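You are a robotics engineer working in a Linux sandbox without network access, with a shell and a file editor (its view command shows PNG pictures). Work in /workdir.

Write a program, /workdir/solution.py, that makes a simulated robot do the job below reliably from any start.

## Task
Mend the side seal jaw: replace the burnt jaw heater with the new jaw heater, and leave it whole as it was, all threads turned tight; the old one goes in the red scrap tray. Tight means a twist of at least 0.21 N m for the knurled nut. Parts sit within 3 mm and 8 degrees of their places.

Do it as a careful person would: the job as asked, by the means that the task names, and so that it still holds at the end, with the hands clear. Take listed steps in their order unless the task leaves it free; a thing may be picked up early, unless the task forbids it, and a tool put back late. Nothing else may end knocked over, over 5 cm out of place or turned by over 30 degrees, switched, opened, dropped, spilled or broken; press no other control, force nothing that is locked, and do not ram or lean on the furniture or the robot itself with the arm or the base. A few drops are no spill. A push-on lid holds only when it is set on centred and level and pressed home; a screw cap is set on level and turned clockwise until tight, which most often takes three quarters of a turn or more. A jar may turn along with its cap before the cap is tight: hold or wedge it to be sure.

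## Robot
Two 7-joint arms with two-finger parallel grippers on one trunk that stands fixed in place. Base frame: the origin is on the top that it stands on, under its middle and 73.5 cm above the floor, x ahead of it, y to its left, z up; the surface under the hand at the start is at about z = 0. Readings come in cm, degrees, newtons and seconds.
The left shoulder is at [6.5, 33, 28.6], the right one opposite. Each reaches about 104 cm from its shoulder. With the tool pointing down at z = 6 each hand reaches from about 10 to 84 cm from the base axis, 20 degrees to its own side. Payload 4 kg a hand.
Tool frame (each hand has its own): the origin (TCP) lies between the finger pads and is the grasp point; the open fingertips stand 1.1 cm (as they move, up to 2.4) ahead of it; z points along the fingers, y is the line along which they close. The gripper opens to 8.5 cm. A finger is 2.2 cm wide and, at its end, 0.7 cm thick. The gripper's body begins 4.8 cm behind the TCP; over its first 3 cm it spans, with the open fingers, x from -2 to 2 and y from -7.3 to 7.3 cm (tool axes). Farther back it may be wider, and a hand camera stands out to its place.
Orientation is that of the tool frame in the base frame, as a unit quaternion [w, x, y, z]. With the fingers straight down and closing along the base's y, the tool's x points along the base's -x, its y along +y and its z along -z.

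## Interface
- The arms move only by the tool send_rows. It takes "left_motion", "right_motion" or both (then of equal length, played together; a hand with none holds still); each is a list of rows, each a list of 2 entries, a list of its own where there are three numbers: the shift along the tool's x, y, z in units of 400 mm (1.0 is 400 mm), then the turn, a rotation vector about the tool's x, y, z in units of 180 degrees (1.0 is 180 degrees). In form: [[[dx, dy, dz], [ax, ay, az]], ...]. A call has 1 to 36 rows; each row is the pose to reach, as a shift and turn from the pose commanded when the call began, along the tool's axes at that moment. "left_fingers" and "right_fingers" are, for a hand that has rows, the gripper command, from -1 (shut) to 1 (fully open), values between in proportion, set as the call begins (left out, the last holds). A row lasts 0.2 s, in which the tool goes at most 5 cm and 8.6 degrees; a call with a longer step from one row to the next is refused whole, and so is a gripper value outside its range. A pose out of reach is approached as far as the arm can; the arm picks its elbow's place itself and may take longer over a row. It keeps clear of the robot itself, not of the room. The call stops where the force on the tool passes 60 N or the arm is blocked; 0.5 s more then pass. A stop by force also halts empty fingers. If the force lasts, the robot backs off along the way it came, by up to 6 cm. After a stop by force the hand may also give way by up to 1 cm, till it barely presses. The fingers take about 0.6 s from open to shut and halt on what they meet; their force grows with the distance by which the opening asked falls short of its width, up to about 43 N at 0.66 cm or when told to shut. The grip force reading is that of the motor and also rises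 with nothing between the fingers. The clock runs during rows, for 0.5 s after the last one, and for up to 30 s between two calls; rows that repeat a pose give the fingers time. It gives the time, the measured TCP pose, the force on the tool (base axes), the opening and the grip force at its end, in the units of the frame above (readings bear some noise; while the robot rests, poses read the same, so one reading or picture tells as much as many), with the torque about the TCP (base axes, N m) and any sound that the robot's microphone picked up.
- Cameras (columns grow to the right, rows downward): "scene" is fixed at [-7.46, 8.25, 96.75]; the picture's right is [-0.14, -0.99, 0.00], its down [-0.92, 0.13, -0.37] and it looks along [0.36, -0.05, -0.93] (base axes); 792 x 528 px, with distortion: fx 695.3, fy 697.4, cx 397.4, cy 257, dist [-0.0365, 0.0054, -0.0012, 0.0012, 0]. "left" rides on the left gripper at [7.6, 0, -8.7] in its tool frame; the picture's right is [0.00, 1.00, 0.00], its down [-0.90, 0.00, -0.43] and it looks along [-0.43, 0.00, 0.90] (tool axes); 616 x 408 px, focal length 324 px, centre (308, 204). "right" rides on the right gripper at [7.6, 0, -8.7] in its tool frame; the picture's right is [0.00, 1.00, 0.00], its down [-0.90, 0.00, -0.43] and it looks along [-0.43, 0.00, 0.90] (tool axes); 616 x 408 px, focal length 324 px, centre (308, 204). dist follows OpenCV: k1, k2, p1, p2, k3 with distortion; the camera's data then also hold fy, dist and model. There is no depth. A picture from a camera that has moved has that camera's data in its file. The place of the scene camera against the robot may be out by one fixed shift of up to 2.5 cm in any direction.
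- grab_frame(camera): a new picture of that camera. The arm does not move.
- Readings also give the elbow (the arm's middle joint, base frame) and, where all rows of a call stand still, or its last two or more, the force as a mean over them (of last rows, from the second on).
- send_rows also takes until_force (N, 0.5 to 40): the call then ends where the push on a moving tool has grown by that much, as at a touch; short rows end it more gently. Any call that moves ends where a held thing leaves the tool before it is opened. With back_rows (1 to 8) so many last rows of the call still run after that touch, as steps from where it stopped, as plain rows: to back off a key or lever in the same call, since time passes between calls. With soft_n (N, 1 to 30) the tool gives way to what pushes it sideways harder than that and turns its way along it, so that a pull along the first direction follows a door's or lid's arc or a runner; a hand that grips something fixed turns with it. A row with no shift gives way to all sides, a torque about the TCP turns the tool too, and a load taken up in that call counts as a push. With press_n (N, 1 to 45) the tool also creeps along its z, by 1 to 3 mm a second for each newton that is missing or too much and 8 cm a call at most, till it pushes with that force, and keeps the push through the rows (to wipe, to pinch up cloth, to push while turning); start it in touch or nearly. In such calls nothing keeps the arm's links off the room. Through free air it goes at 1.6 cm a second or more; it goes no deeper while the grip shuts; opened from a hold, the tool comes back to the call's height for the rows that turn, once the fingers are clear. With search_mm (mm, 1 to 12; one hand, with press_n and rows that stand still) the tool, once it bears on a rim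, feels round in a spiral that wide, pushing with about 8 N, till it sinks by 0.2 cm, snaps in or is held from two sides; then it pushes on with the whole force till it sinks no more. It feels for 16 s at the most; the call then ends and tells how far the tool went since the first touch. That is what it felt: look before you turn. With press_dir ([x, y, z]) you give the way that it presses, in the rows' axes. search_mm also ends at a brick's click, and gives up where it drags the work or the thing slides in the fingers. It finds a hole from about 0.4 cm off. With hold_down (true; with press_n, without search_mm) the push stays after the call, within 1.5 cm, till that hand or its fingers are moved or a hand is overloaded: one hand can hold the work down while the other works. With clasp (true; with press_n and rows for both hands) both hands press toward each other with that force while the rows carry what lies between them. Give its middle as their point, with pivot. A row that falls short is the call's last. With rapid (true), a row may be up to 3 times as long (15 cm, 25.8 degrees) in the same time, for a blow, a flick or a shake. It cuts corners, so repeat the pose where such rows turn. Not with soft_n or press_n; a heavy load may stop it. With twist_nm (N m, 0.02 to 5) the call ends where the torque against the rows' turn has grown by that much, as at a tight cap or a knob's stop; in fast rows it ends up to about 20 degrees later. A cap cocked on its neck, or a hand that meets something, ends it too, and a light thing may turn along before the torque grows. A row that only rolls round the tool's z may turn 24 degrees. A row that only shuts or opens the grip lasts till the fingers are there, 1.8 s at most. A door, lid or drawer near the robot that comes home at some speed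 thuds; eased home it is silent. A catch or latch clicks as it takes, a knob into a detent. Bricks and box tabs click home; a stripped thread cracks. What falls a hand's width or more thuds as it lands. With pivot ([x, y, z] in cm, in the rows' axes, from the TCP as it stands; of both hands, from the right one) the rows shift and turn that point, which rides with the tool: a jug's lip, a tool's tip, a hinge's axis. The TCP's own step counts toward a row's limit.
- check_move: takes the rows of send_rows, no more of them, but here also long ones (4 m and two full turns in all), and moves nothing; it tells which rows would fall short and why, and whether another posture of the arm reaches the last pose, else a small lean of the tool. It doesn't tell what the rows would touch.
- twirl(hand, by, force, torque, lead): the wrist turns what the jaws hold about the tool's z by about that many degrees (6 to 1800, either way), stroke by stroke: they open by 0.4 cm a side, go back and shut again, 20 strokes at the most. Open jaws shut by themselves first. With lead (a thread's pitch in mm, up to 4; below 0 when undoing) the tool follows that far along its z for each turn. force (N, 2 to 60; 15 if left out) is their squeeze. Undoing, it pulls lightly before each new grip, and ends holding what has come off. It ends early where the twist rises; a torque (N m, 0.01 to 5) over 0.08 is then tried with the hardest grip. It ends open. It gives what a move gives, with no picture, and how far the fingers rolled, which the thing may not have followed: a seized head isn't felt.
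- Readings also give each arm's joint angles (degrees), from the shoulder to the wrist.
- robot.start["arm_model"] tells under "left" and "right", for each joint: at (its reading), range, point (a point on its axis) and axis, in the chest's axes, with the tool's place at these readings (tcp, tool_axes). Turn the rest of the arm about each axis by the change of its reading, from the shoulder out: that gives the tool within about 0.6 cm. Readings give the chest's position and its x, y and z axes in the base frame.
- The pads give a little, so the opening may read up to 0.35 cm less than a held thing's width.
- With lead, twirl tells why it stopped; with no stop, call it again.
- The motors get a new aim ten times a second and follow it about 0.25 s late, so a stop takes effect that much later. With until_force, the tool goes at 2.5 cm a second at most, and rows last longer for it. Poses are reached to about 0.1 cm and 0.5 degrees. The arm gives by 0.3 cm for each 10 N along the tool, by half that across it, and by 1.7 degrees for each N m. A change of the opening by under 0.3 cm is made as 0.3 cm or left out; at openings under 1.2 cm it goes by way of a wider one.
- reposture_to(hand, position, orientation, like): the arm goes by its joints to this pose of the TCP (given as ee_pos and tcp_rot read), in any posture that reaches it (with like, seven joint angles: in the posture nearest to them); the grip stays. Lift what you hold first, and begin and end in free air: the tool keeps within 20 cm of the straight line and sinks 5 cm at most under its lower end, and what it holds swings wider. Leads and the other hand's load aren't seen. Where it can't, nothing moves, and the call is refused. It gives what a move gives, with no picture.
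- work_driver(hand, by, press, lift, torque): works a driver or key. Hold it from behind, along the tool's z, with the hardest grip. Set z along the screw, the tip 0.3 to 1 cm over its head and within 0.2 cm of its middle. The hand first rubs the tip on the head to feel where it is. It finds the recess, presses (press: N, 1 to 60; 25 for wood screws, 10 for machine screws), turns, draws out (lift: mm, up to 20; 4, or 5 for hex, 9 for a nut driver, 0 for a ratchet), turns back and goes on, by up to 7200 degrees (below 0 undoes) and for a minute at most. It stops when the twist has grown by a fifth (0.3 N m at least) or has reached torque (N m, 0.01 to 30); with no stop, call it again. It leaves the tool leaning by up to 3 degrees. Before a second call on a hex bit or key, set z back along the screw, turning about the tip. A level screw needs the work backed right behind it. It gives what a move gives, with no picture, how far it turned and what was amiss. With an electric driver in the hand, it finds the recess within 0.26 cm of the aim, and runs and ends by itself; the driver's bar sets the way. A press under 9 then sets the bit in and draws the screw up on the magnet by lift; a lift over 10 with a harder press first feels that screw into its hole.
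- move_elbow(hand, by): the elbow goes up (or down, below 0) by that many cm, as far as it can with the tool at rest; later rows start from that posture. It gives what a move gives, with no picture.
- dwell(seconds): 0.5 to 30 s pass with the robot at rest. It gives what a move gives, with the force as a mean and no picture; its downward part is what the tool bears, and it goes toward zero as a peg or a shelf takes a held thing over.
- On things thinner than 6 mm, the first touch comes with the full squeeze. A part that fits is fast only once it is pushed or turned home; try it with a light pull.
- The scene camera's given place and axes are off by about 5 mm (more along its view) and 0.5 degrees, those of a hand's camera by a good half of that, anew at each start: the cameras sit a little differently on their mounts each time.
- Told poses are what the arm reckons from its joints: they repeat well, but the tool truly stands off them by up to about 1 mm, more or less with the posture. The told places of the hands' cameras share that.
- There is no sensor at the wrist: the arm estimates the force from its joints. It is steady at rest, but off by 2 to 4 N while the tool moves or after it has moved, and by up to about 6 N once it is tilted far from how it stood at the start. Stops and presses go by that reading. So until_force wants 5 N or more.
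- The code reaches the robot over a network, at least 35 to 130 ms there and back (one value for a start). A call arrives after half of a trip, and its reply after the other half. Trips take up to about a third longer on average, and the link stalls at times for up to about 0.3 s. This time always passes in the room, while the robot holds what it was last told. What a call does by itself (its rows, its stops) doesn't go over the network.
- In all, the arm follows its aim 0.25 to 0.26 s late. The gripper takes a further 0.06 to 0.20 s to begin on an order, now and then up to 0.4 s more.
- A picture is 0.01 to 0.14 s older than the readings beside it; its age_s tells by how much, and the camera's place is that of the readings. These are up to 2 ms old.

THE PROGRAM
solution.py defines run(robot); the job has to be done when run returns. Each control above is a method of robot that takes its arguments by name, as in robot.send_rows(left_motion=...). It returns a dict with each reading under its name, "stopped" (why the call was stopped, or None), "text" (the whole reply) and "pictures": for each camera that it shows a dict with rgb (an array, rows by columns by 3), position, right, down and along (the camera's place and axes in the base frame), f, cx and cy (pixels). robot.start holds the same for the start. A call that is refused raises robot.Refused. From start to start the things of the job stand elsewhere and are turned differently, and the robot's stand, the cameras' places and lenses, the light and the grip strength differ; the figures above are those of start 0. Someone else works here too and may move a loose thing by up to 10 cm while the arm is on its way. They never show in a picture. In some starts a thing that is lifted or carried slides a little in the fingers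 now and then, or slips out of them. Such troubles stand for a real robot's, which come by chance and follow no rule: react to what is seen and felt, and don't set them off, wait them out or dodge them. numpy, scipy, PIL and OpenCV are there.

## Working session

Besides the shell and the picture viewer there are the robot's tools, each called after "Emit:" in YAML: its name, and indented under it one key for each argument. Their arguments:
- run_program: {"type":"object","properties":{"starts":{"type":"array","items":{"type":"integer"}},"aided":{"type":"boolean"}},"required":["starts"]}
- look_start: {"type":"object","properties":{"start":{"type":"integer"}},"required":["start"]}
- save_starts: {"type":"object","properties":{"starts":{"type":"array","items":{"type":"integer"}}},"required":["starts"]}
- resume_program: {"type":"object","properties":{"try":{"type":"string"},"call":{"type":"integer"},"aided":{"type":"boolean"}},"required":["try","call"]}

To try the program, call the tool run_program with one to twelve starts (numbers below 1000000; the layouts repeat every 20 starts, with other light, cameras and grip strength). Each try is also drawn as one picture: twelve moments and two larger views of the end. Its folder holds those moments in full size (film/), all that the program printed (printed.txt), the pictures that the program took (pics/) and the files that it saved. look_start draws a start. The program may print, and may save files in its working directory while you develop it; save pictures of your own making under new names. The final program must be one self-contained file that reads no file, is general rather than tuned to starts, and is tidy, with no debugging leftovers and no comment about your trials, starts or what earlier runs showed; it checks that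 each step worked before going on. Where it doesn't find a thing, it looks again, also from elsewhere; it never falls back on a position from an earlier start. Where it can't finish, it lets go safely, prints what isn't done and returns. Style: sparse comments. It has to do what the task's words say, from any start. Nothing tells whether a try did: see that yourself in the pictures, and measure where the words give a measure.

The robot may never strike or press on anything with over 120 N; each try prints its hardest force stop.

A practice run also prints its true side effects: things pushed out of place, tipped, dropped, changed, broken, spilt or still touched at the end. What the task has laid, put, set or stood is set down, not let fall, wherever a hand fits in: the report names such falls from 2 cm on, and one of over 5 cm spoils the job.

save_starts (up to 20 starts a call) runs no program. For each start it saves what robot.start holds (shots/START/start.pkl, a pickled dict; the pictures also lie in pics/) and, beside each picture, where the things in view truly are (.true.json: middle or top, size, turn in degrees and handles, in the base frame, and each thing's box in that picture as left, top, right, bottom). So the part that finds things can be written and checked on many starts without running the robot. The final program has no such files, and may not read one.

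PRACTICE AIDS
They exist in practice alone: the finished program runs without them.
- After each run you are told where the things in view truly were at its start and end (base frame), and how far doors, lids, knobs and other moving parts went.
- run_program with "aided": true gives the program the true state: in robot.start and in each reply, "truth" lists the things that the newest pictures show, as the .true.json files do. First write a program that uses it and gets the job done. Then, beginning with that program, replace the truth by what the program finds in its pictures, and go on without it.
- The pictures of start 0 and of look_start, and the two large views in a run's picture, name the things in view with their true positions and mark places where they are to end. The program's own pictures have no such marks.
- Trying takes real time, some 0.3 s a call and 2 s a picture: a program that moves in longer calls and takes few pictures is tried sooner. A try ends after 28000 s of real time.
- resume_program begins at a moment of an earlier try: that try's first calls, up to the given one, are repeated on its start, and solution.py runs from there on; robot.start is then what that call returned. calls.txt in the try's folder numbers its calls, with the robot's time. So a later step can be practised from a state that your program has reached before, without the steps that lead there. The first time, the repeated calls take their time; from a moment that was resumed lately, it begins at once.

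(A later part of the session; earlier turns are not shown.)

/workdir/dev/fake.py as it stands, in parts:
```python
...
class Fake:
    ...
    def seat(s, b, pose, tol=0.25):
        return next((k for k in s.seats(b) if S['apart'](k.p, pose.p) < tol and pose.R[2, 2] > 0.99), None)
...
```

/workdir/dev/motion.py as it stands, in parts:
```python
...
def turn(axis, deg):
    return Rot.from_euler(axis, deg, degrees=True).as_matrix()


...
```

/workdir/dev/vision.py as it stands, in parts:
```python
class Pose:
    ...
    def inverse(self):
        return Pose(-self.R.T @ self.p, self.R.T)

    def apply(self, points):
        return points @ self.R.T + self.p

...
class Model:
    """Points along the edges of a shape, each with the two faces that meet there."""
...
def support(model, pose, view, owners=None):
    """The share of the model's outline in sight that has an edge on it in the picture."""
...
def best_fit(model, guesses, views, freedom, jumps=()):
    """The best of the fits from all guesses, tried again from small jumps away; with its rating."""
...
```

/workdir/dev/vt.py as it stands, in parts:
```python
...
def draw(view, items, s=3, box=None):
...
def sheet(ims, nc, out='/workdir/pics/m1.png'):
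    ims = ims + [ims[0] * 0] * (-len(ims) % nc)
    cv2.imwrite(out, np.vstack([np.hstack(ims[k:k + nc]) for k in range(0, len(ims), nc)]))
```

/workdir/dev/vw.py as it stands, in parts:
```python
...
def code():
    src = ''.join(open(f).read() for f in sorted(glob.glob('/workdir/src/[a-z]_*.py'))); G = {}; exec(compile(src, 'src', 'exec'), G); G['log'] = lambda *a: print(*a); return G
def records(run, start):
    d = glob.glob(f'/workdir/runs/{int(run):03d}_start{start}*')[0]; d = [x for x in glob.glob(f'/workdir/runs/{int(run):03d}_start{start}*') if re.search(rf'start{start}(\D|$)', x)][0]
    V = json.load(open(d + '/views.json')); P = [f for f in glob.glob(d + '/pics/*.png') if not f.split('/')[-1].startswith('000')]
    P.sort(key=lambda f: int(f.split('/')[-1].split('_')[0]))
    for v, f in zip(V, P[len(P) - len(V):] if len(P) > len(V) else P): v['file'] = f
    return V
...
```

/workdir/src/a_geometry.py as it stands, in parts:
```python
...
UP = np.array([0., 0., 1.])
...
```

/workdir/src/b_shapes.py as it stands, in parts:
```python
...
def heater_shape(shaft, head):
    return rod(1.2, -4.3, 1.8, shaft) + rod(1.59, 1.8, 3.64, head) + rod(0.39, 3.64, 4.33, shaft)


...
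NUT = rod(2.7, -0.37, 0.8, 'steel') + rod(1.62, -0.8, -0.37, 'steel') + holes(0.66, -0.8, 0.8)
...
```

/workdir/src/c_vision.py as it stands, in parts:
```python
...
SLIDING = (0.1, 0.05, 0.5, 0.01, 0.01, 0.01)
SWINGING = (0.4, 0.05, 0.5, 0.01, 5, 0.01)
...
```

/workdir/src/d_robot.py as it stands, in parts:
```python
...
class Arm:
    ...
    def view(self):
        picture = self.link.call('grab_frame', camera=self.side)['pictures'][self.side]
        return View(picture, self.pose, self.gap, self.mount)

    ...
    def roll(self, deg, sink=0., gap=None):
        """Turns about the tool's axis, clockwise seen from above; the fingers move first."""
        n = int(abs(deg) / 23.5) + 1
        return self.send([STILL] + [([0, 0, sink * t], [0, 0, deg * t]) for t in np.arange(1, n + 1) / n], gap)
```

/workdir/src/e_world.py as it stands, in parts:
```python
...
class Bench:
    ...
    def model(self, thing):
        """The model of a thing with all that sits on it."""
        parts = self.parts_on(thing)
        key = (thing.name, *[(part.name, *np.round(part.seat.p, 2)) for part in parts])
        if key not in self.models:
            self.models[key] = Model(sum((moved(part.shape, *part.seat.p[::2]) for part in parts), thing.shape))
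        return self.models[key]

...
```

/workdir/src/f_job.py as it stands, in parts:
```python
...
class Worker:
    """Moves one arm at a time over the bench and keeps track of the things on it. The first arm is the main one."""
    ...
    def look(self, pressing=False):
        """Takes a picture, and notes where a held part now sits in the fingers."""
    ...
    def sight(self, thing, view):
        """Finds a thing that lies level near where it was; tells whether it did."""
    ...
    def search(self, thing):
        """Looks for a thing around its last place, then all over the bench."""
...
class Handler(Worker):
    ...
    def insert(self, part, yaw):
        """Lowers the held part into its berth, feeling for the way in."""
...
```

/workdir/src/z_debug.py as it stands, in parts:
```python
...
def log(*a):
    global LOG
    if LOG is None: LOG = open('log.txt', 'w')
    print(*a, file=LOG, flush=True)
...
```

Emit:
run_program:
  starts: [312,315,304,305,307,314,316,303]
  aided: true

```text
start 312: the program ran to its end; ended at 819 s after 349 calls; force stops 0; side effects: none; picture: runs/029_start312/film.png
truly, at the start (base frame, cm): side seal jaw middle [42.2, 4.0, 7.2], turned -106.0 degrees; jaw heater middle [40.2, -14.6, 5.0], turned -68.0 degrees; jaw heater middle [41.6, 2.0, 7.2], turned -106.0 degrees; heat probe middle [42.2, 4.0, 7.9], turned -106.0 degrees; terminal bar middle [42.2, 4.0, 11.8], turned -106.0 degrees; heat guard middle [42.2, 4.0, 11.5], turned -106.0 degrees; knurled nut middle [43.5, 8.4, 13.7], turned -106.0 degrees; knurled nut middle [40.9, -0.4, 13.7], turned -106.0 degrees; burnt jaw heater middle [42.8, 6.0, 7.2], turned -106.0 degrees; leaflet middle [60.5, 9.6, 13.3], turned -90.0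 degrees; heater holder middle [42.7, -20.8, 1.7], turned -68.0 degrees; scrap tray middle [22.7, -6.9, 2.5], turned 47.0 degrees
truly, at the end (base frame, cm): side seal jaw middle [42.1, 4.0, 7.2], turned -107.0 degrees; jaw heater middle [42.8, 6.0, 7.2], turned -119.0 degrees; jaw heater middle [41.6, 2.0, 7.2], turned -107.0 degrees; heat probe middle [42.2, 4.0, 7.9], turned -107.0 degrees; terminal bar middle [42.2, 3.9, 11.7], turned -107.0 degrees; heat guard middle [42.1, 4.0, 11.5], turned -106.0 degrees; knurled nut middle [43.4, 8.4, 13.7], turned -117.0 degrees; knurled nut middle [40.8, -0.4, 13.7], turned 83.0 degrees; leaflet middle [60.5, 9.6, 13.3], turned -90.0 degrees; scrap tray middle [22.7, -6.9, 2.5], turned 47.0 degrees; heater holder middle [42.7, -20.8, 1.7], turned -68.0 degrees
The heater is replaced and both nuts are tight.

start 315: the program ran to its end; ended at 784 s after 340 calls; force stops 0; side effects: none; picture: runs/029_start315/film.png
truly, at the start (base frame, cm): side seal jaw middle [33.4, 0.2, 7.2], turned -168.0 degrees; jaw heater middle [47.0, -16.3, 5.0], turned -107.0 degrees; jaw heater middle [31.4, -0.2, 7.2], turned -168.0 degrees; heat probe middle [33.4, 0.2, 7.9], turned -168.0 degrees; heat guard middle [33.4, 0.2, 11.5], turned -168.0 degrees; knurled nut middle [37.9, 1.2, 13.7], turned -168.0 degrees; knurled nut middle [28.9, -0.8, 13.7], turned -168.0 degrees; burnt jaw heater middle [35.5, 0.6, 7.2], turned -168.0 degrees; red scrap tray top [30.5, -27.0, 0.4], turned -90.0 degrees; heater holder middle [45.0, -22.8, 1.7], turned -107.0 degrees; scrap tray middle [30.5, -27.0, 2.5], turned -90.0 degrees; leaflet middle [63.0, -5.0, 13.3], turned -94.0 degrees
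truly, at the end (base frame, cm): side seal jaw middle [33.5, 0.3, 7.2], turned -167.0 degrees; jaw heater middle [35.5, 0.8, 7.2], turned -46.0 degrees; jaw heater middle [31.4, -0.2, 7.2], turned -167.0 degrees; heat probe middle [33.5, 0.3, 7.9], turned -168.0 degrees; heat guard middle [33.4, 0.3, 11.5], turned -167.0 degrees; knurled nut middle [38.0, 1.3, 13.7], turned -156.0 degrees; knurled nut middle [29.0, -0.7, 13.7], turned -14.0 degrees; burnt jaw heater middle [30.5, -28.9, 1.1], turned 35.0 degrees; red scrap tray top [30.5, -27.0, 0.4], turned -90.0 degrees; leaflet middle [63.0, -5.0, 13.3], turned -94.0 degrees; heater holder middle [45.0, -22.8, 1.7], turned -107.0 degrees; scrap tray middle [30.5, -27.0, 2.5], turned -90.0 degrees
The heater is replaced and both nuts are tight.

start 304: the program ran to its end; ended at 800 s after 347 calls; force stops 0; side effects: none; picture: runs/029_start304/film.png
truly, at the start (base frame, cm): side seal jaw middle [33.8, 5.5, 7.2], turned -54.0 degrees; jaw heater middle [41.1, -12.5, 5.0], turned -61.0 degrees; jaw heater middle [35.1, 3.8, 7.2], turned -54.0 degrees; heat probe middle [33.8, 5.5, 7.9], turned -54.0 degrees; terminal bar middle [33.8, 5.5, 11.8], turned -54.0 degrees; heat guard middle [33.8, 5.5, 11.5], turned -54.0 degrees; knurled nut middle [31.2, 9.2, 13.7], turned -54.0 degrees; knurled nut middle [36.5, 1.8, 13.7], turned -54.0 degrees; burnt jaw heater middle [32.6, 7.2, 7.2], turned -54.0 degrees; red scrap tray top [30.5, -27.0, 0.4], turned -90.0 degrees; heater holder middle [44.3, -18.4, 1.7], turned -61.0 degrees; scrap tray middle [30.5, -27.0, 2.5], turned -90.0 degrees; leaflet middle [65.8, 2.4, 13.3], turned -91.0 degrees
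truly, at the end (base frame, cm): side seal jaw middle [33.8, 5.5, 7.2], turned -54.0 degrees; jaw heater middle [32.6, 7.2, 7.2], turned -63.0 degrees; jaw heater middle [35.0, 3.8, 7.2], turned -54.0 degrees; heat probe middle [33.8, 5.5, 7.9], turned -54.0 degrees; terminal bar middle [33.9, 5.5, 11.7], turned -55.0 degrees; heat guard middle [33.9, 5.5, 11.5], turned -54.0 degrees; knurled nut middle [31.1, 9.2, 13.7], turned -69.0 degrees; knurled nut middle [36.5, 1.7, 13.7], turned 96.0 degrees; burnt jaw heater middle [30.3, -28.9, 1.1], turned -97.0 degrees; red scrap tray top [30.5, -27.0, 0.4], turned -90.0 degrees; leaflet middle [65.8, 2.4, 13.3], turned -91.0 degrees; heater holder middle [44.3, -18.4, 1.7], turned -61.0 degrees; scrap tray middle [30.5, -27.0, 2.5], turned -90.0 degrees
The heater is replaced and both nuts are tight.

start 305: the program ran to its end; ended at 752 s after 334 calls; force stops 0; side effects: none; picture: runs/029_start305/film.png
truly, at the start (base frame, cm): side seal jaw middle [29.7, 9.3, 7.2], turned -120.0 degrees; jaw heater middle [46.7, -4.4, 5.0], turned -97.0 degrees; terminal bar middle [29.7, 9.3, 11.8], turned -120.0 degrees; heat guard middle [29.7, 9.3, 11.5], turned -120.0 degrees; knurled nut middle [32.0, 13.2, 13.7], turned -120.0 degrees; knurled nut middle [27.4, 5.3, 13.7], turned -120.0 degrees; burnt jaw heater middle [30.8, 11.1, 7.2], turned -120.0 degrees; red scrap tray top [30.5, -17.0, 0.4], turned -90.0 degrees; heater holder middle [45.9, -11.1, 1.7], turned -97.0 degrees; scrap tray middle [30.5, -17.0, 2.5], turned -90.0 degrees; leaflet middle [64.9, 3.1, 13.3], turned -86.0 degrees
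truly, at the end (base frame, cm): side seal jaw middle [29.6, 9.3, 7.2], turned -121.0 degrees; jaw heater middle [30.6, 11.1, 7.2], turned -173.0 degrees; jaw heater middle [28.5, 7.5, 7.2], turned -121.0 degrees; terminal bar middle [29.6, 9.4, 11.7], turned -121.0 degrees; heat guard middle [29.6, 9.2, 11.5], turned -122.0 degrees; knurled nut middle [31.9, 13.2, 13.7], turned 144.0 degrees; knurled nut middle [27.2, 5.4, 13.7], turned 135.0 degrees; burnt jaw heater middle [30.4, -18.8, 1.1], turned -137.0 degrees; red scrap tray top [30.5, -17.0, 0.4], turned -90.0 degrees; heater holder middle [45.9, -11.1, 1.7], turned -97.0 degrees; scrap tray middle [30.5, -17.0, 2.5], turned -90.0 degrees; leaflet middle [64.9, 3.1, 13.3], turned -86.0 degrees
The heater is replaced and both nuts are tight.

start 307: the program ran to its end; ended at 766 s after 335 calls; force stops 0; side effects: none; picture: runs/029_start307/film.png
truly, at the start (base frame, cm): side seal jaw middle [22.2, 19.8, 7.2], turned -29.0 degrees; jaw heater middle [39.8, -10.3, 5.0], turned -79.0 degrees; heat guard middle [22.2, 19.8, 11.5], turned -29.0 degrees; knurled nut middle [18.2, 22.0, 13.7], turned -29.0 degrees; knurled nut middle [26.2, 17.6, 13.7], turned -29.0 degrees; red scrap tray top [25.5, -22.0, 0.4], turned -90.0 degrees; leaflet middle [59.2, 5.8, 13.3], turned -89.0 degrees; heater holder middle [41.2, -16.9, 1.7], turned -79.0 degrees; scrap tray middle [25.5, -22.0, 2.5], turned -90.0 degrees
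truly, at the end (base frame, cm): side seal jaw middle [22.2, 19.8, 7.2], turned -29.0 degrees; jaw heater middle [20.4, 20.8, 7.2], turned -141.0 degrees; terminal bar middle [22.2, 19.8, 11.7], turned -28.0 degrees; heat guard middle [22.2, 19.8, 11.5], turned -29.0 degrees; knurled nut middle [18.1, 22.0, 13.7], turned 163.0 degrees; knurled nut middle [26.2, 17.6, 13.7], turned 171.0 degrees; burnt jaw heater middle [25.4, -23.8, 1.1], turned 104.0 degrees; red scrap tray top [25.5, -22.0, 0.4], turned -90.0 degrees
The heater is replaced and both nuts are tight.

start 314: the program ran to its end; ended at 837 s after 336 calls; force stops 0; side effects: none; picture: runs/029_start314/film.png
truly, at the start (base frame, cm): side seal jaw middle [30.0, 30.4, 7.2], turned -111.0 degrees; jaw heater middle [42.3, -1.4, 5.0], turned -53.0 degrees; terminal bar middle [30.0, 30.4, 11.8], turned -111.0 degrees; heat guard middle [30.0, 30.4, 11.5], turned -111.0 degrees; knurled nut middle [31.7, 34.7, 13.7], turned -111.0 degrees; knurled nut middle [28.4, 26.1, 13.7], turned -111.0 degrees; red scrap tray top [30.5, -7.0, 0.4], turned -90.0 degrees; scrap tray middle [30.5, -7.0, 2.5], turned -90.0 degrees; heater holder middle [46.4, -6.8, 1.7], turned -53.0 degrees; leaflet middle [53.6, 32.9, 13.3], turned -100.0 degrees
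truly, at the end (base frame, cm): side seal jaw middle [30.2, 30.1, 7.2], turned -112.0 degrees; terminal bar middle [30.2, 30.1, 11.7], turned -112.0 degrees; heat guard middle [30.3, 30.1, 11.5], turned -112.0 degrees; knurled nut middle [31.9, 34.4, 13.7], turned 129.0 degrees; knurled nut middle [28.4, 25.9, 13.7], turned 56.0 degrees; burnt jaw heater middle [30.4, -4.8, 1.1], turned 150.0 degrees; red scrap tray top [30.5, -7.0, 0.4], turned -90.0 degrees; leaflet middle [53.6, 32.9, 13.3], turned -100.0 degrees
The heater is replaced and both nuts are tight.

start 316: the program ran to its end; ended at 862 s after 348 calls; force stops 0; side effects: none; picture: runs/029_start316/film.png
truly, at the start (base frame, cm): side seal jaw middle [24.0, 19.0, 7.2], turned -113.0 degrees; jaw heater middle [37.8, 1.9, 5.0], turned -67.0 degrees; jaw heater middle [23.2, 17.1, 7.2], turned -113.0 degrees; heat probe middle [24.0, 19.0, 7.9], turned -113.0 degrees; terminal bar middle [24.0, 19.0, 11.8], turned -113.0 degrees; heat guard middle [24.0, 19.0, 11.5], turned -113.0 degrees; knurled nut middle [25.8, 23.3, 13.7], turned -113.0 degrees; knurled nut middle [22.2, 14.8, 13.7], turned -113.0 degrees; burnt jaw heater middle [24.8, 21.0, 7.2], turned -113.0 degrees; leaflet middle [59.7, 16.9, 13.3], turned -86.0 degrees; heater holder middle [40.4, -4.3, 1.7], turned -67.0 degrees; scrap tray middle [25.5, -12.0, 2.5], turned -90.0 degrees
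truly, at the end (base frame, cm): side seal jaw middle [24.0, 19.1, 7.2], turned -113.0 degrees; jaw heater middle [24.7, 21.0, 7.2], turned -48.0 degrees; jaw heater middle [23.1, 17.1, 7.2], turned -113.0 degrees; heat probe middle [24.0, 19.1, 7.9], turned -113.0 degrees; terminal bar middle [24.0, 19.0, 11.7], turned -114.0 degrees; heat guard middle [24.0, 19.1, 11.5], turned -113.0 degrees; knurled nut middle [25.7, 23.3, 13.7], turned 53.0 degrees; knurled nut middle [22.2, 14.8, 13.7], turned 61.0 degrees; red scrap tray top [25.5, -12.0, 0.4], turned -90.0 degrees; heater holder middle [40.4, -4.3, 1.7], turned -67.0 degrees; leaflet middle [59.7, 16.9, 13.3], turned -86.0 degrees; scrap tray middle [25.5, -12.0, 2.5], turned -90.0 degrees
The heater is replaced and both nuts are tight.

start 303: the program ran to its end; ended at 863 s after 398 calls; force stops 0; side effects: none; picture: runs/029_start303/film.png
truly, at the start (base frame, cm): side seal jaw middle [31.4, 31.5, 7.2], turned -125.0 degrees; jaw heater middle [48.9, -6.4, 5.0], turned -100.0 degrees; terminal bar middle [31.4, 31.5, 11.8], turned -125.0 degrees; heat guard middle [31.4, 31.5, 11.5], turned -125.0 degrees; knurled nut middle [34.1, 35.2, 13.7], turned -125.0 degrees; knurled nut middle [28.8, 27.7, 13.7], turned -125.0 degrees; red scrap tray top [30.5, -12.0, 0.4], turned -90.0 degrees; scrap tray middle [30.5, -12.0, 2.5], turned -90.0 degrees; heater holder middle [47.8, -13.0, 1.7], turned -100.0 degrees; leaflet middle [64.8, 20.2, 13.3], turned -94.0 degrees
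truly, at the end (base frame, cm): side seal jaw middle [31.4, 31.5, 7.2], turned -125.0 degrees; jaw heater middle [32.6, 33.3, 7.2], turned -10.0 degrees; terminal bar middle [31.5, 31.5, 11.7], turned -125.0 degrees; heat guard middle [31.5, 31.5, 11.5], turned -125.0 degrees; knurled nut middle [34.1, 35.3, 13.7], turned 117.0 degrees; knurled nut middle [28.8, 27.8, 13.7], turned 68.0 degrees; burnt jaw heater middle [30.4, -11.2, 1.1], turned 169.0 degrees; red scrap tray top [30.5, -12.0, 0.4], turned -90.0 degrees; leaflet middle [64.8, 20.2, 13.3], turned -94.0 degrees
the new heater slipped out of the fingers; trying again
The heater is replaced and both nuts are tight.
```

```bash
cd /workdir && for p in "new heater" "terminal bar" "heat guard" "nut"; do echo "$p:"; grep -h "^insert" runs/02[5-9]*/log.txt runs/014*/log.txt | grep "$p" | awk '{printf "%s%s%s ", ($2=="True"?"F":""), ($3=="True"?"":"!"), $4}'; echo; done; echo; for p in "new heater" "terminal bar" "heat guard" "nut"; do echo "hold $p z err:"; grep -h "^hold" runs/029*/log.txt runs/025*/log.txt | grep "$p" | grep -o "err \[[^]]*\]" | tr -d '],' | awk '{printf "%s\n", $4}' | sort -n | tr '\n' ' '; echo; done; echo swings; grep -H "^hold" runs/029*/log.txt runs/025*/log.txt | grep -v "u \[-\?0.0[01]\?, -\?0.0[01]\?, 1.0\]" | cut -c6-160
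```

```text
new heater:
0.11 0.04 0.06 -0.01 0.04 5.50 F4.35 5.60 F5.34 5.10 F2.95 0.11 -0.00 -0.06 0.08 -0.01 -0.03 0.01 -0.01 -0.03 -0.10 0.09 -0.01 0.17 !new !new !new !new !new !new !new !new !new !new !new !new !new !new !new !new 
terminal bar:
-0.03 -0.01 -0.03 -0.09 -0.04 1.81 F-0.09 -0.00 -0.07 -0.04 -0.02 -0.08 -0.07 -0.03 -0.04 -0.11 -0.02 -0.03 -0.01 !terminal !terminal !terminal !terminal !terminal 
heat guard:
0.01 0.01 0.01 -0.05 -0.06 -0.03 0.04 0.01 -0.01 0.00 -0.03 -0.02 0.01 0.01 -0.02 0.02 0.01 0.01 !heat !heat !heat !heat 
nut:
0.27 0.05 0.02 0.05 0.07 0.02 -0.01 0.04 -0.07 0.07 0.74 F0.07 1.02 F0.15 0.06 0.05 0.01 0.01 -0.03 0.07 0.04 0.06 0.78 F-0.01 -0.01 0.79 F-0.01 0.71 F0.76 0.03 0.00 0.08 0.07 0.05 0.05 0.01 0.84 F0.04 0.83 F0.10 0.08 0.05 0.12 0.91 F0.92 0.14 !first !second !first !second !second !first !first !second !first !first !second 

hold new heater z err:
-0.8 -0.66 -0.65 -0.56 -0.5 -0.46 -0.46 -0.45 -0.4 -0.24 -0.24 -0.16 -0.16 -0.13 -0.1 -0.1 -0.09 -0.06 -0.05 -0.05 -0.05 -0.04 -0.03 -0.03 -0.02 -0.01 -0.01 -0.01 -0.01 -0.0 0.01 0.01 0.01 0.02 0.03 0.04 0.04 0.05 0.06 0.07 0.07 0.08 0.09 0.1 0.11 0.11 0.17 
hold terminal bar z err:
-0.11 -0.09 -0.09 -0.09 -0.08 -0.08 -0.08 -0.07 -0.07 -0.07 -0.06 -0.04 -0.04 -0.04 -0.04 -0.04 -0.04 -0.04 -0.03 -0.03 -0.03 -0.03 -0.03 -0.03 -0.03 -0.02 -0.02 -0.02 -0.02 -0.01 -0.01 -0.01 -0.0 -0.0 -0.0 0.0 0.0 0.02 0.02 0.02 0.02 0.02 0.03 0.03 0.03 0.04 0.04 0.05 0.05 0.06 0.06 0.07 0.07 0.09 0.1 
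hold heat guard z err:
-0.16 -0.15 -0.15 -0.13 -0.13 -0.12 -0.12 -0.12 -0.11 -0.11 -0.11 -0.1 -0.1 -0.09 -0.09 -0.09 -0.09 -0.09 -0.09 -0.09 -0.09 -0.09 -0.09 -0.08 -0.08 -0.08 -0.08 -0.08 -0.08 -0.07 -0.06 -0.06 -0.06 -0.06 -0.06 -0.06 -0.05 -0.05 -0.05 -0.05 -0.05 -0.04 -0.04 -0.03 -0.03 -0.03 -0.03 -0.03 -0.02 -0.02 -0.02 -0.01 -0.01 -0.01 
hold nut z err:
-0.19 -0.16 -0.15 -0.15 -0.14 -0.14 -0.14 -0.14 -0.13 -0.13 -0.12 -0.12 -0.12 -0.12 -0.11 -0.11 -0.11 -0.1 -0.1 -0.08 -0.08 -0.08 -0.07 -0.07 -0.07 -0.07 -0.06 -0.06 -0.06 -0.06 -0.06 -0.05 -0.05 -0.05 -0.04 -0.04 -0.04 -0.04 -0.04 -0.04 -0.04 -0.03 -0.03 -0.03 -0.03 -0.03 -0.03 -0.02 -0.02 -0.02 -0.02 -0.02 -0.02 -0.01 -0.01 -0.01 -0.01 -0.01 -0.01 -0.01 -0.01 -0.0 -0.0 -0.0 0.0 0.0 0.0 0.0 0.01 0.01 0.01 0.01 0.01 0.01 0.01 0.02 0.02 0.02 0.02 0.02 0.03 0.03 0.03 0.03 0.03 0.04 0.04 0.04 0.04 0.05 0.05 0.05 0.05 0.05 0.05 0.05 0.05 0.06 0.06 0.07 0.07 0.07 0.07 0.07 0.07 0.08 0.08 0.08 0.09 0.1 0.1 0.1 0.11 0.12 0.12 0.12 0.14 0.15 0.17 
swings
029_start304/log.txt:hold second nut [29.28, -5.28, 3.95] u [0.02, 0.03, 1.0] score 0.65 sup 0.84 err [-0.12, 0.02, 0.05] tilt 0
029_start312/log.txt:hold second nut [40.62, -0.43, 17.08] u [-0.02, -0.02, 1.0] score 0.59 sup 0.80 err [-0.08, -0.03, -0.12] tilt 0
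025_start204/log.txt:hold second nut [29.51, -5.41, 3.91] u [0.01, 0.03, 1.0] score 0.62 sup 0.76 err [0.01, -0.11, 0.11] tilt 0
025_start207/log.txt:hold new heater [24.44, -4.2, 3.56] u [0.95, 0.31, -0.0] score 0.55 sup 0.49 err [0.04, 0.0, -0.24] tilt 88
025_start216/log.txt:hold new heater [24.82, 21.1, 14.84] u [-0.05, -0.11, 0.99] score 0.45 sup 0.65 err [-0.08, 0.2, -0.46] tilt 0 BIG
025_start216/log.txt:hold new heater [24.63, 20.56, 15.14] u [0.05, 0.13, 0.99] score 0.45 sup 0.67 err [-0.07, -0.14, -0.66] tilt 15 BIG
025_start216/log.txt:hold new heater [24.8, 20.9, 10.15] u [0.01, -0.03, 1.0] score 0.39 sup 0.51 err [-0.1, -0.1, -0.65] tilt 3 BIG
025_start216/log.txt:hold new heater [24.92, 21.39, 15.89] u [0.03, 0.07, 1.0] score 0.44 sup 0.65 err [-0.08, 0.09, -0.01] tilt 4
025_start219/log.txt:hold second nut [39.42, -2.62, 4.07] u [0.05, 0.02, 1.0] score 0.68 sup 0.80 err [-0.18, -0.22, 0.17] tilt 1 BIG
025_start219/log.txt:hold first nut [22.34, 6.31, 17.42] u [-0.05, -0.01, 1.0] score 0.64 sup 0.82 err [0.14, 0.01, 0.12] tilt 0
025_start244/log.txt:hold second nut [18.14, -13.08, 4.35] u [0.98, 0.21, -0.0] score 0.67 sup 0.78 err [0.04, 0.02, 0.05] tilt 91
```

```bash
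cd /workdir && cat > dev/t38.py <<'E'
import sys,json,glob; sys.path.insert(0,'dev'); import vw, numpy as np, cv2
G=vw.code(); globals().update({k:G[k] for k in 'Pose Model turn best_fit heater_shape SLIDING SWINGING UP rating rod View NUT Rot'.split()})
def load(d,n,ref,gap):
    f=glob.glob(f'runs/{d}/pics/{n:03d}_left.png')[0]; j=json.load(open(f[:-4]+'.json'))
    r=[r for r in vw.records(29,ref) if r['side']=='left'][-1]
    cam=lambda j: Pose(j['position'],Rot.from_matrix(np.array([j[k] for k in('right','down','along')]).T).as_matrix())
    tool=cam(j)*(Pose(r['p'],r['R']).inverse()*cam(r)).inverse()
    return vw.view(G,dict(j,file=f,p=tool.p,R=tool.R,gap=gap,mount=r['mount']))
if __name__=='__main__':
  ims=[]
  for d,n,ref,gap,shape,z0 in (('028_start315',218,315,1.55,heater_shape('steel','white'),4.4),('028_start312',348,312,2.75,NUT,1.75)):
    v=load(d,n,ref,gap); tool=v.tool; model=Model(shape); seat=Pose([0,0,z0],turn('x',180)); slid=[Pose(seat.p+z*UP,seat.R) for z in (0,-0.4,0.4,0.8,1.2)]
    raw=v.raw.copy()
    for pose,s in (best_fit(model,[tool*g for g in slid],[v],SLIDING,axes=tool.R),best_fit(model,[tool*Pose(R=turn('y',a))*g for a in (0,7,-7,15,-15) for g in slid[::2]],[v],SWINGING,axes=tool.R)):
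        g=tool.inverse()*pose; print(d,np.round(g.p,2),round(np.degrees(g.R[0,2]),1),round(s,2))
        v.raw=raw.copy(); vw.draw(v,model,pose); ims.append(v.raw[150:320,258:358])
  vw.sheet(ims,4,4)
E
python3 dev/t38.py
```

```text
028_start315 [0.03 0.02 4.45] 0.0 0.45
028_start315 [0.08 0.02 4.34] 0.8 0.46
028_start312 [-0.08  0.    1.89] -0.0 0.49
028_start312 [-0.01 -0.    1.83] -3.2 0.57
```

View /tmp/m.png

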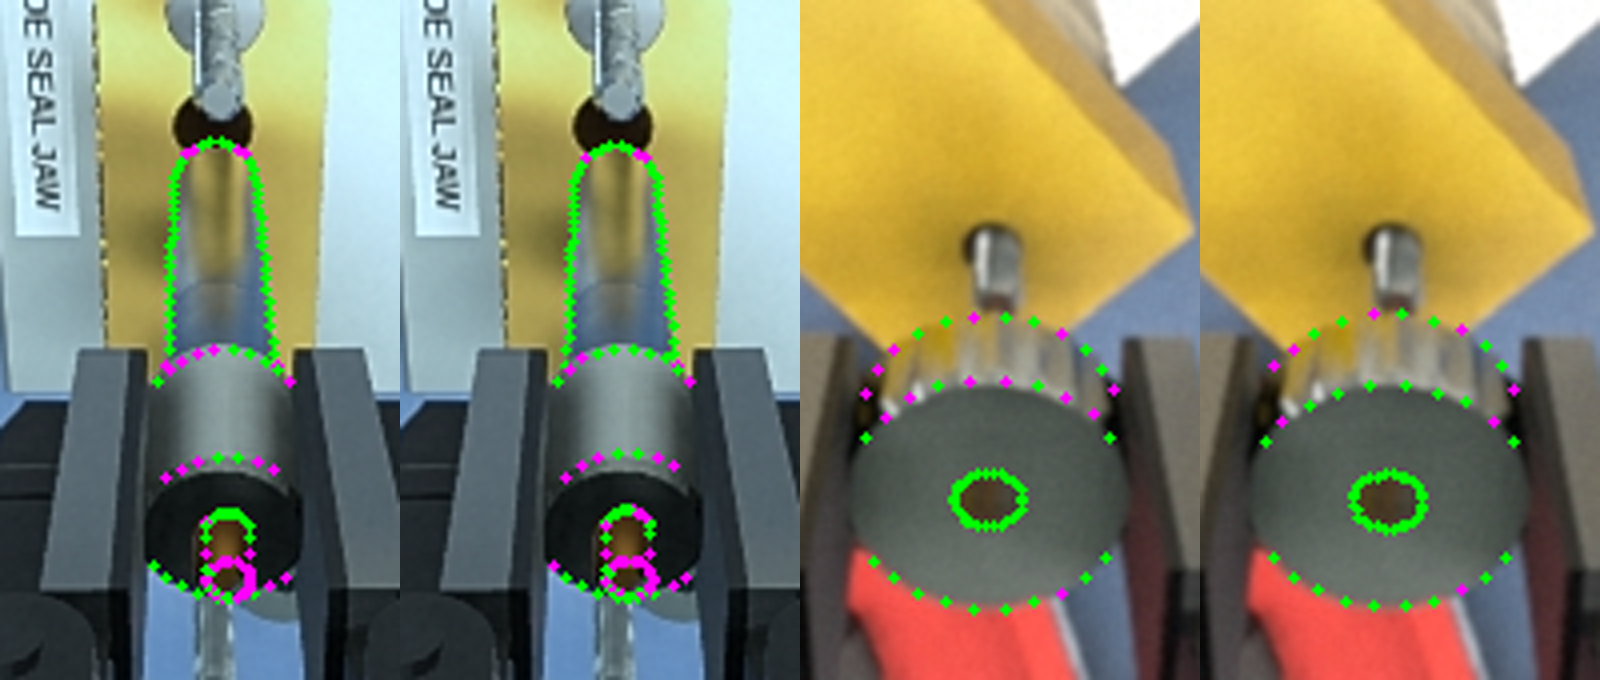

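```bash
cd /workdir && nproc && cat > dev/t39.py <<'E'
"""Replays the hold measurements of aided runs (and of two unaided ones) with the present sources."""
import sys,re,glob,zlib,pickle,os; os.environ['OMP_NUM_THREADS']=os.environ['OPENBLAS_NUM_THREADS']='1'; sys.path.insert(0,'dev'); import vw, numpy as np, cv2, t38
from multiprocessing import Pool
cv2.setNumThreads(1)
G=t38.G; Pose,turn=G['Pose'],G['turn']; G['note']=lambda *a:None
for a in sys.argv[1:]: exec(open(a).read(),G)
class Rb: start=dict(clock=0)
def state(d,c):
    job=G['Mender'](Rb); G['thaw'](job,pickle.loads(zlib.decompress(open(f'{d}/state_{c}.pkl','rb').read()))); return job
def measure(job,name,v,gap,pressing,dz=0,swing=0):
    part=[t for t in job.bench.things if t.name==name][0]; s=job.arm.side
    job.link.state.update({s+'_ee_pos':v.tool.p,s+'_tcp_rot':np.roll(G['Rot'].from_matrix(v.tool.R).as_quat(),1),s+'_finger_gap':gap})
    part.base,part.lost,part.seat=job.arm,False,Pose([0,0,part.holds[0]+1.75+dz],turn('y',swing)@turn('x',180)); part.steady=False
    job.arm.view=lambda: v; job.bench.absorb=lambda v:None; clear=v.clear.copy()
    try: job.look(pressing)
    except G['Failed']: pass
    v.clear=clear
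    return part.seat
def one(d):
    L=open(d+'/log.txt').read().splitlines(); run,st=re.findall(r'\d+',d); R=vw.records(run,st); out=[]
    for i,l in enumerate(L):
        if l.startswith('STEP') or l.startswith('OOPS'): c=re.search(r'call (\d+)',l)[1]
        if ' view ' in l: k=int(l.split()[-1])
        if l.startswith('hold') and 'err' in l and int(re.search(r'tilt (\d+)',l)[1])<2:
            name=' '.join(l.split()[1:3]); p,e=(np.array(eval(x)) for x in re.findall(r'\[[^]]*\]',l)[::2]); v=vw.view(G,R[k]); true=v.tool.inverse().apply(p-e)
            if v.tool.R[2,2]>-0.999 or abs(true[0])>0.35: continue
            pressing=L[i+1].startswith('insert'); job=state(d,c); z0=4.4 if 'heater' in name else 1.75
            for dz in (0,-0.5,-0.9)[:2 if pressing else 3]:
                g=measure(job,name,v,R[k]['gap'],pressing,true[2]-z0+dz)
                out.append((d[5:],k,name.split()[1],pressing,dz,round(g.p[2]-true[2],2),round(np.degrees(np.arctan2(g.R[0,2],-g.R[2,2])),1)))
    return out
def special(a):
    d,ref,step,name,gap,n,pressing,swing=a
    L=open(f'runs/029_start{ref}/log.txt').read(); job=state(f'runs/029_start{ref}',re.search(rf'STEP {step} call (\d+)',L)[1]); v=t38.load(d,n,ref,gap)
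    part=[t for t in job.bench.things if t.name==name][0]; part.lost=True; part.base=None; job.sight(job.jaw,t38.load(d,n if not pressing else {354:357,360:357,362:364,370:372,385:387}[n],ref,gap))
    g=measure(job,name,v,gap,pressing,0,swing); return d,n,pressing,np.round(g.p,2).tolist(),round(np.degrees(g.R[0,2]),1)
if __name__=='__main__':
  with Pool() as P:
    for r in P.map(special,[('028_start315',315,'fit the new heater','new heater',1.55,n,False,0) for n in (218,230,240)]+[('028_start312',312,'fit the second nut','second nut',2.75,n,n!=348,3*(n!=348)) for n in (348,354,360,362,370,385)]): print(r)
    A=sum(P.map(one,sorted(glob.glob('runs/025_*')+glob.glob('runs/029_*')+glob.glob('runs/03[01]_*'))),[])
  for kind in ('heater','nut','bar','guard'):
    for pressing in (False,True):
        for dz in (0,-0.5,-0.9):
            B=[a for a in A if a[2]==kind and a[3]==pressing and a[4]==dz]
            if B: print(kind,pressing,dz,len(B),'bad:',[(a[0][-3:],a[1],float(a[5]),float(a[6])) for a in B if abs(a[5])>0.25 or abs(a[6])>2])
E
time python3 dev/t39.py
```

```text
2
('028_start315', 218, False, [0.3, -0.0, 4.54], np.float64(-6.9))
('028_start315', 230, False, [-0.01, -0.0, 4.5], np.float64(0.0))
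('028_start315', 240, False, [-0.01, -0.0, 4.46], np.float64(0.0))
('028_start312', 348, False, [-0.05, 0.0, 1.86], np.float64(-2.4))
('028_start312', 354, True, [-0.05, 0.0, 1.85], np.float64(-3.0))
('028_start312', 360, True, [-0.03, 0.0, 1.83], np.float64(-3.0))
('028_start312', 362, True, [-0.01, 0.0, 1.81], np.float64(-3.0))
('028_start312', 370, True, [-0.05, -0.0, 1.9], np.float64(-3.0))
('028_start312', 385, True, [-0.01, 0.0, 1.87], np.float64(-3.0))
heater False 0 37 bad: [('207', 25, 0.29, 0.0), ('216', 31, 0.43, -6.9), ('303', 25, 0.28, 0.0), ('312', 25, 0.26, 0.0)]
heater False -0.5 37 bad: [('207', 25, 0.27, 0.0), ('216', 31, 0.47, -1.3), ('312', 25, 0.26, 0.0)]
heater False -0.9 37 bad: [('207', 25, 0.27, 0.0), ('216', 31, 0.5, -1.4)]
heater True 0 17 bad: []
heater True -0.5 17 bad: [('213', 35, -0.5, 0.0), ('215', 36, -0.5, 0.0), ('315', 32, -0.5, 0.0)]
nut False 0 72 bad: [('204', 12, -0.16, -2.8), ('219', 12, -0.17, -3.2), ('304', 12, -0.04, -2.1), ('316', 8, -0.06, -2.9)]
nut False -0.5 72 bad: [('204', 12, -0.13, -2.4), ('224', 12, -0.12, -2.1), ('304', 12, -0.06, -2.5), ('312', 53, 0.0, -3.4)]
nut False -0.9 72 bad: [('216', 8, -0.1, -2.5), ('219', 12, -0.18, -3.2), ('304', 12, -0.04, -2.1)]
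nut True 0 43 bad: []
nut True -0.5 43 bad: []
bar False 0 36 bad: []
bar False -0.5 36 bad: []
bar False -0.9 36 bad: []
bar True 0 19 bad: []
bar True -0.5 19 bad: []
guard False 0 36 bad: []
guard False -0.5 36 bad: []
guard False -0.9 36 bad: []
guard True 0 18 bad: []
guard True -0.5 18 bad: []
real	1m56.845s
user	3m41.565s
sys	0m1.312s
```

```bash
cd /workdir && cat > dev/t40.py <<'E'
"""312 with the mount from its own pictures, chaining the looks as the program did."""
import sys; sys.path.insert(0,'dev'); from t39 import *
d='028_start312'; L=open('runs/029_start312/log.txt').read(); st=lambda s: state('runs/029_start312',re.search(rf'STEP {s} call (\d+)',L)[1])
ns=[int(f.split('/')[-1][:3]) for f in sorted(glob.glob(f'runs/{d}/pics/*left.png'))][2:6]; job=st('take off the first nut')
V=[t38.load(d,n,312,8.5) for n in ns]
for v in V: v.camera=v.told
G['fit'](job.bench.model(job.jaw),job.jaw.seat,V,G['ON_TABLE'],(10,8,6,4,3,2,2),mount_freedom=(0.4,)*3+(0.5,)*3); mount=V[0].told.inverse()*V[0].camera; print(ns,mount.p,job.arm.mount.p)
for seed in range(6):
    rng=np.random.default_rng(seed); job=st('fit the second nut'); nut=job.nuts[1]; nut.base,nut.seat=job.arm,Pose([0,0,1.75],turn('x',180)@turn('z',rng.uniform(0,360))); out=[]; nut.steady=False
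    for n,pressing in ((348,0),(351,1),(354,1),(357,0),(360,1),(362,1),(364,0)):
        v=t38.load(d,n,312,2.75); v.camera=v.told*mount; s='left'
        job.link.state.update({s+'_ee_pos':v.tool.p,s+'_tcp_rot':np.roll(G['Rot'].from_matrix(v.tool.R).as_quat(),1),s+'_finger_gap':2.75}); job.arm.view=lambda: v
        job.look(pressing)
        if not pressing: job.sight(job.jaw,v)
        out.append(f'{n}:{nut.seat.p[2]:.2f}')
    print(*out)
E
python3 dev/t40.py
```

```text
[14, 18, 21, 26] [ 0.10726059  0.09856753 -0.21969168] [ 0.10761912  0.0705061  -0.21354114]
348:1.81 351:1.80 354:1.83 357:1.87 360:1.87 362:1.86 364:1.81
348:1.72 351:1.69 354:1.77 357:1.85 360:1.85 362:1.83 364:1.87
348:1.72 351:1.72 354:1.79 357:1.86 360:1.86 362:1.85 364:1.86
348:1.69 351:1.71 354:1.76 357:1.83 360:1.86 362:1.84 364:1.87
348:1.68 351:1.71 354:1.76 357:1.83 360:1.87 362:1.84 364:1.89
348:1.69 351:1.69 354:1.76 357:1.85 360:1.81 362:1.76 364:1.77
```

```bash
cd /workdir && cat > /tmp/show.py <<'E'
_m=Worker.measure_hold
def mh(self, part, view, may_swing):
    tool, model = self.arm.pose, self.bench.model(part)
    R=[best_fit(model, [tool * Pose(part.seat.p + z * UP, part.seat.R)], [view], SLIDING, axes=tool.R) for z in (0, -0.4, 0.4, 0.8, 1.2)]
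    print('   ',[f'{(tool.inverse()*p).p[2]:.2f}:{s:.2f}/{view.support(model,p):.2f}' for p,s in R])
    _m(self, part, view, may_swing)
Worker.measure_hold=mh
E
python3 dev/t40.py /tmp/show.py | head -16
```

```text
[14, 18, 21, 26] [ 0.10726059  0.09856753 -0.21969168] [ 0.10761912  0.0705061  -0.21354114]
    ['1.84:0.46/0.61', '1.83:0.47/0.63', '1.85:0.45/0.61', '2.90:0.09/0.11', '2.99:0.17/0.22']
    ['1.80:0.48/0.73', '1.78:0.47/0.72', '1.82:0.48/0.73', '3.00:0.15/0.24', '3.06:0.13/0.21']
    ['1.84:0.41/0.66', '1.83:0.42/0.66', '1.84:0.41/0.66', '2.95:0.31/0.41', '3.00:0.35/0.47']
    ['1.87:0.50/0.64', '1.85:0.49/0.63', '1.88:0.50/0.63', '2.97:0.15/0.17', '3.02:0.18/0.21']
    ['1.87:0.41/0.65', '1.86:0.41/0.64', '1.89:0.41/0.65', '3.05:0.16/0.20', '3.10:0.15/0.20']
    ['1.86:0.45/0.71', '1.85:0.44/0.70', '1.87:0.45/0.71', '3.10:0.36/0.48', '3.13:0.33/0.44']
    ['1.89:0.52/0.67', '1.88:0.52/0.67', '1.90:0.52/0.67', '3.04:0.23/0.30', '3.05:0.19/0.24']
348:1.81 351:1.80 354:1.83 357:1.87 360:1.87 362:1.86 364:1.81
    ['1.86:0.48/0.65', '1.85:0.48/0.65', '1.87:0.46/0.62', '2.88:0.14/0.18', '2.94:0.15/0.19']
    ['1.71:0.54/0.83', '1.69:0.55/0.83', '1.72:0.54/0.83', '2.97:0.14/0.21', '3.03:0.14/0.21']
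    ['1.77:0.41/0.67', '1.76:0.40/0.64', '1.78:0.41/0.67', '2.86:0.30/0.39', '2.91:0.28/0.35']
    ['1.85:0.60/0.79', '1.84:0.58/0.77', '1.86:0.60/0.79', '2.99:0.20/0.23', '2.99:0.19/0.23']
    ['1.86:0.48/0.76', '1.85:0.48/0.76', '1.86:0.48/0.76', '3.13:0.17/0.20', '3.19:0.15/0.18']
    ['1.83:0.50/0.80', '1.82:0.50/0.80', '1.84:0.50/0.80', '1.85:0.50/0.80', '3.19:0.31/0.40']
    ['1.86:0.54/0.70', '1.85:0.53/0.69', '1.87:0.56/0.73', '3.08:0.13/0.16', '3.14:0.12/0.13']
```

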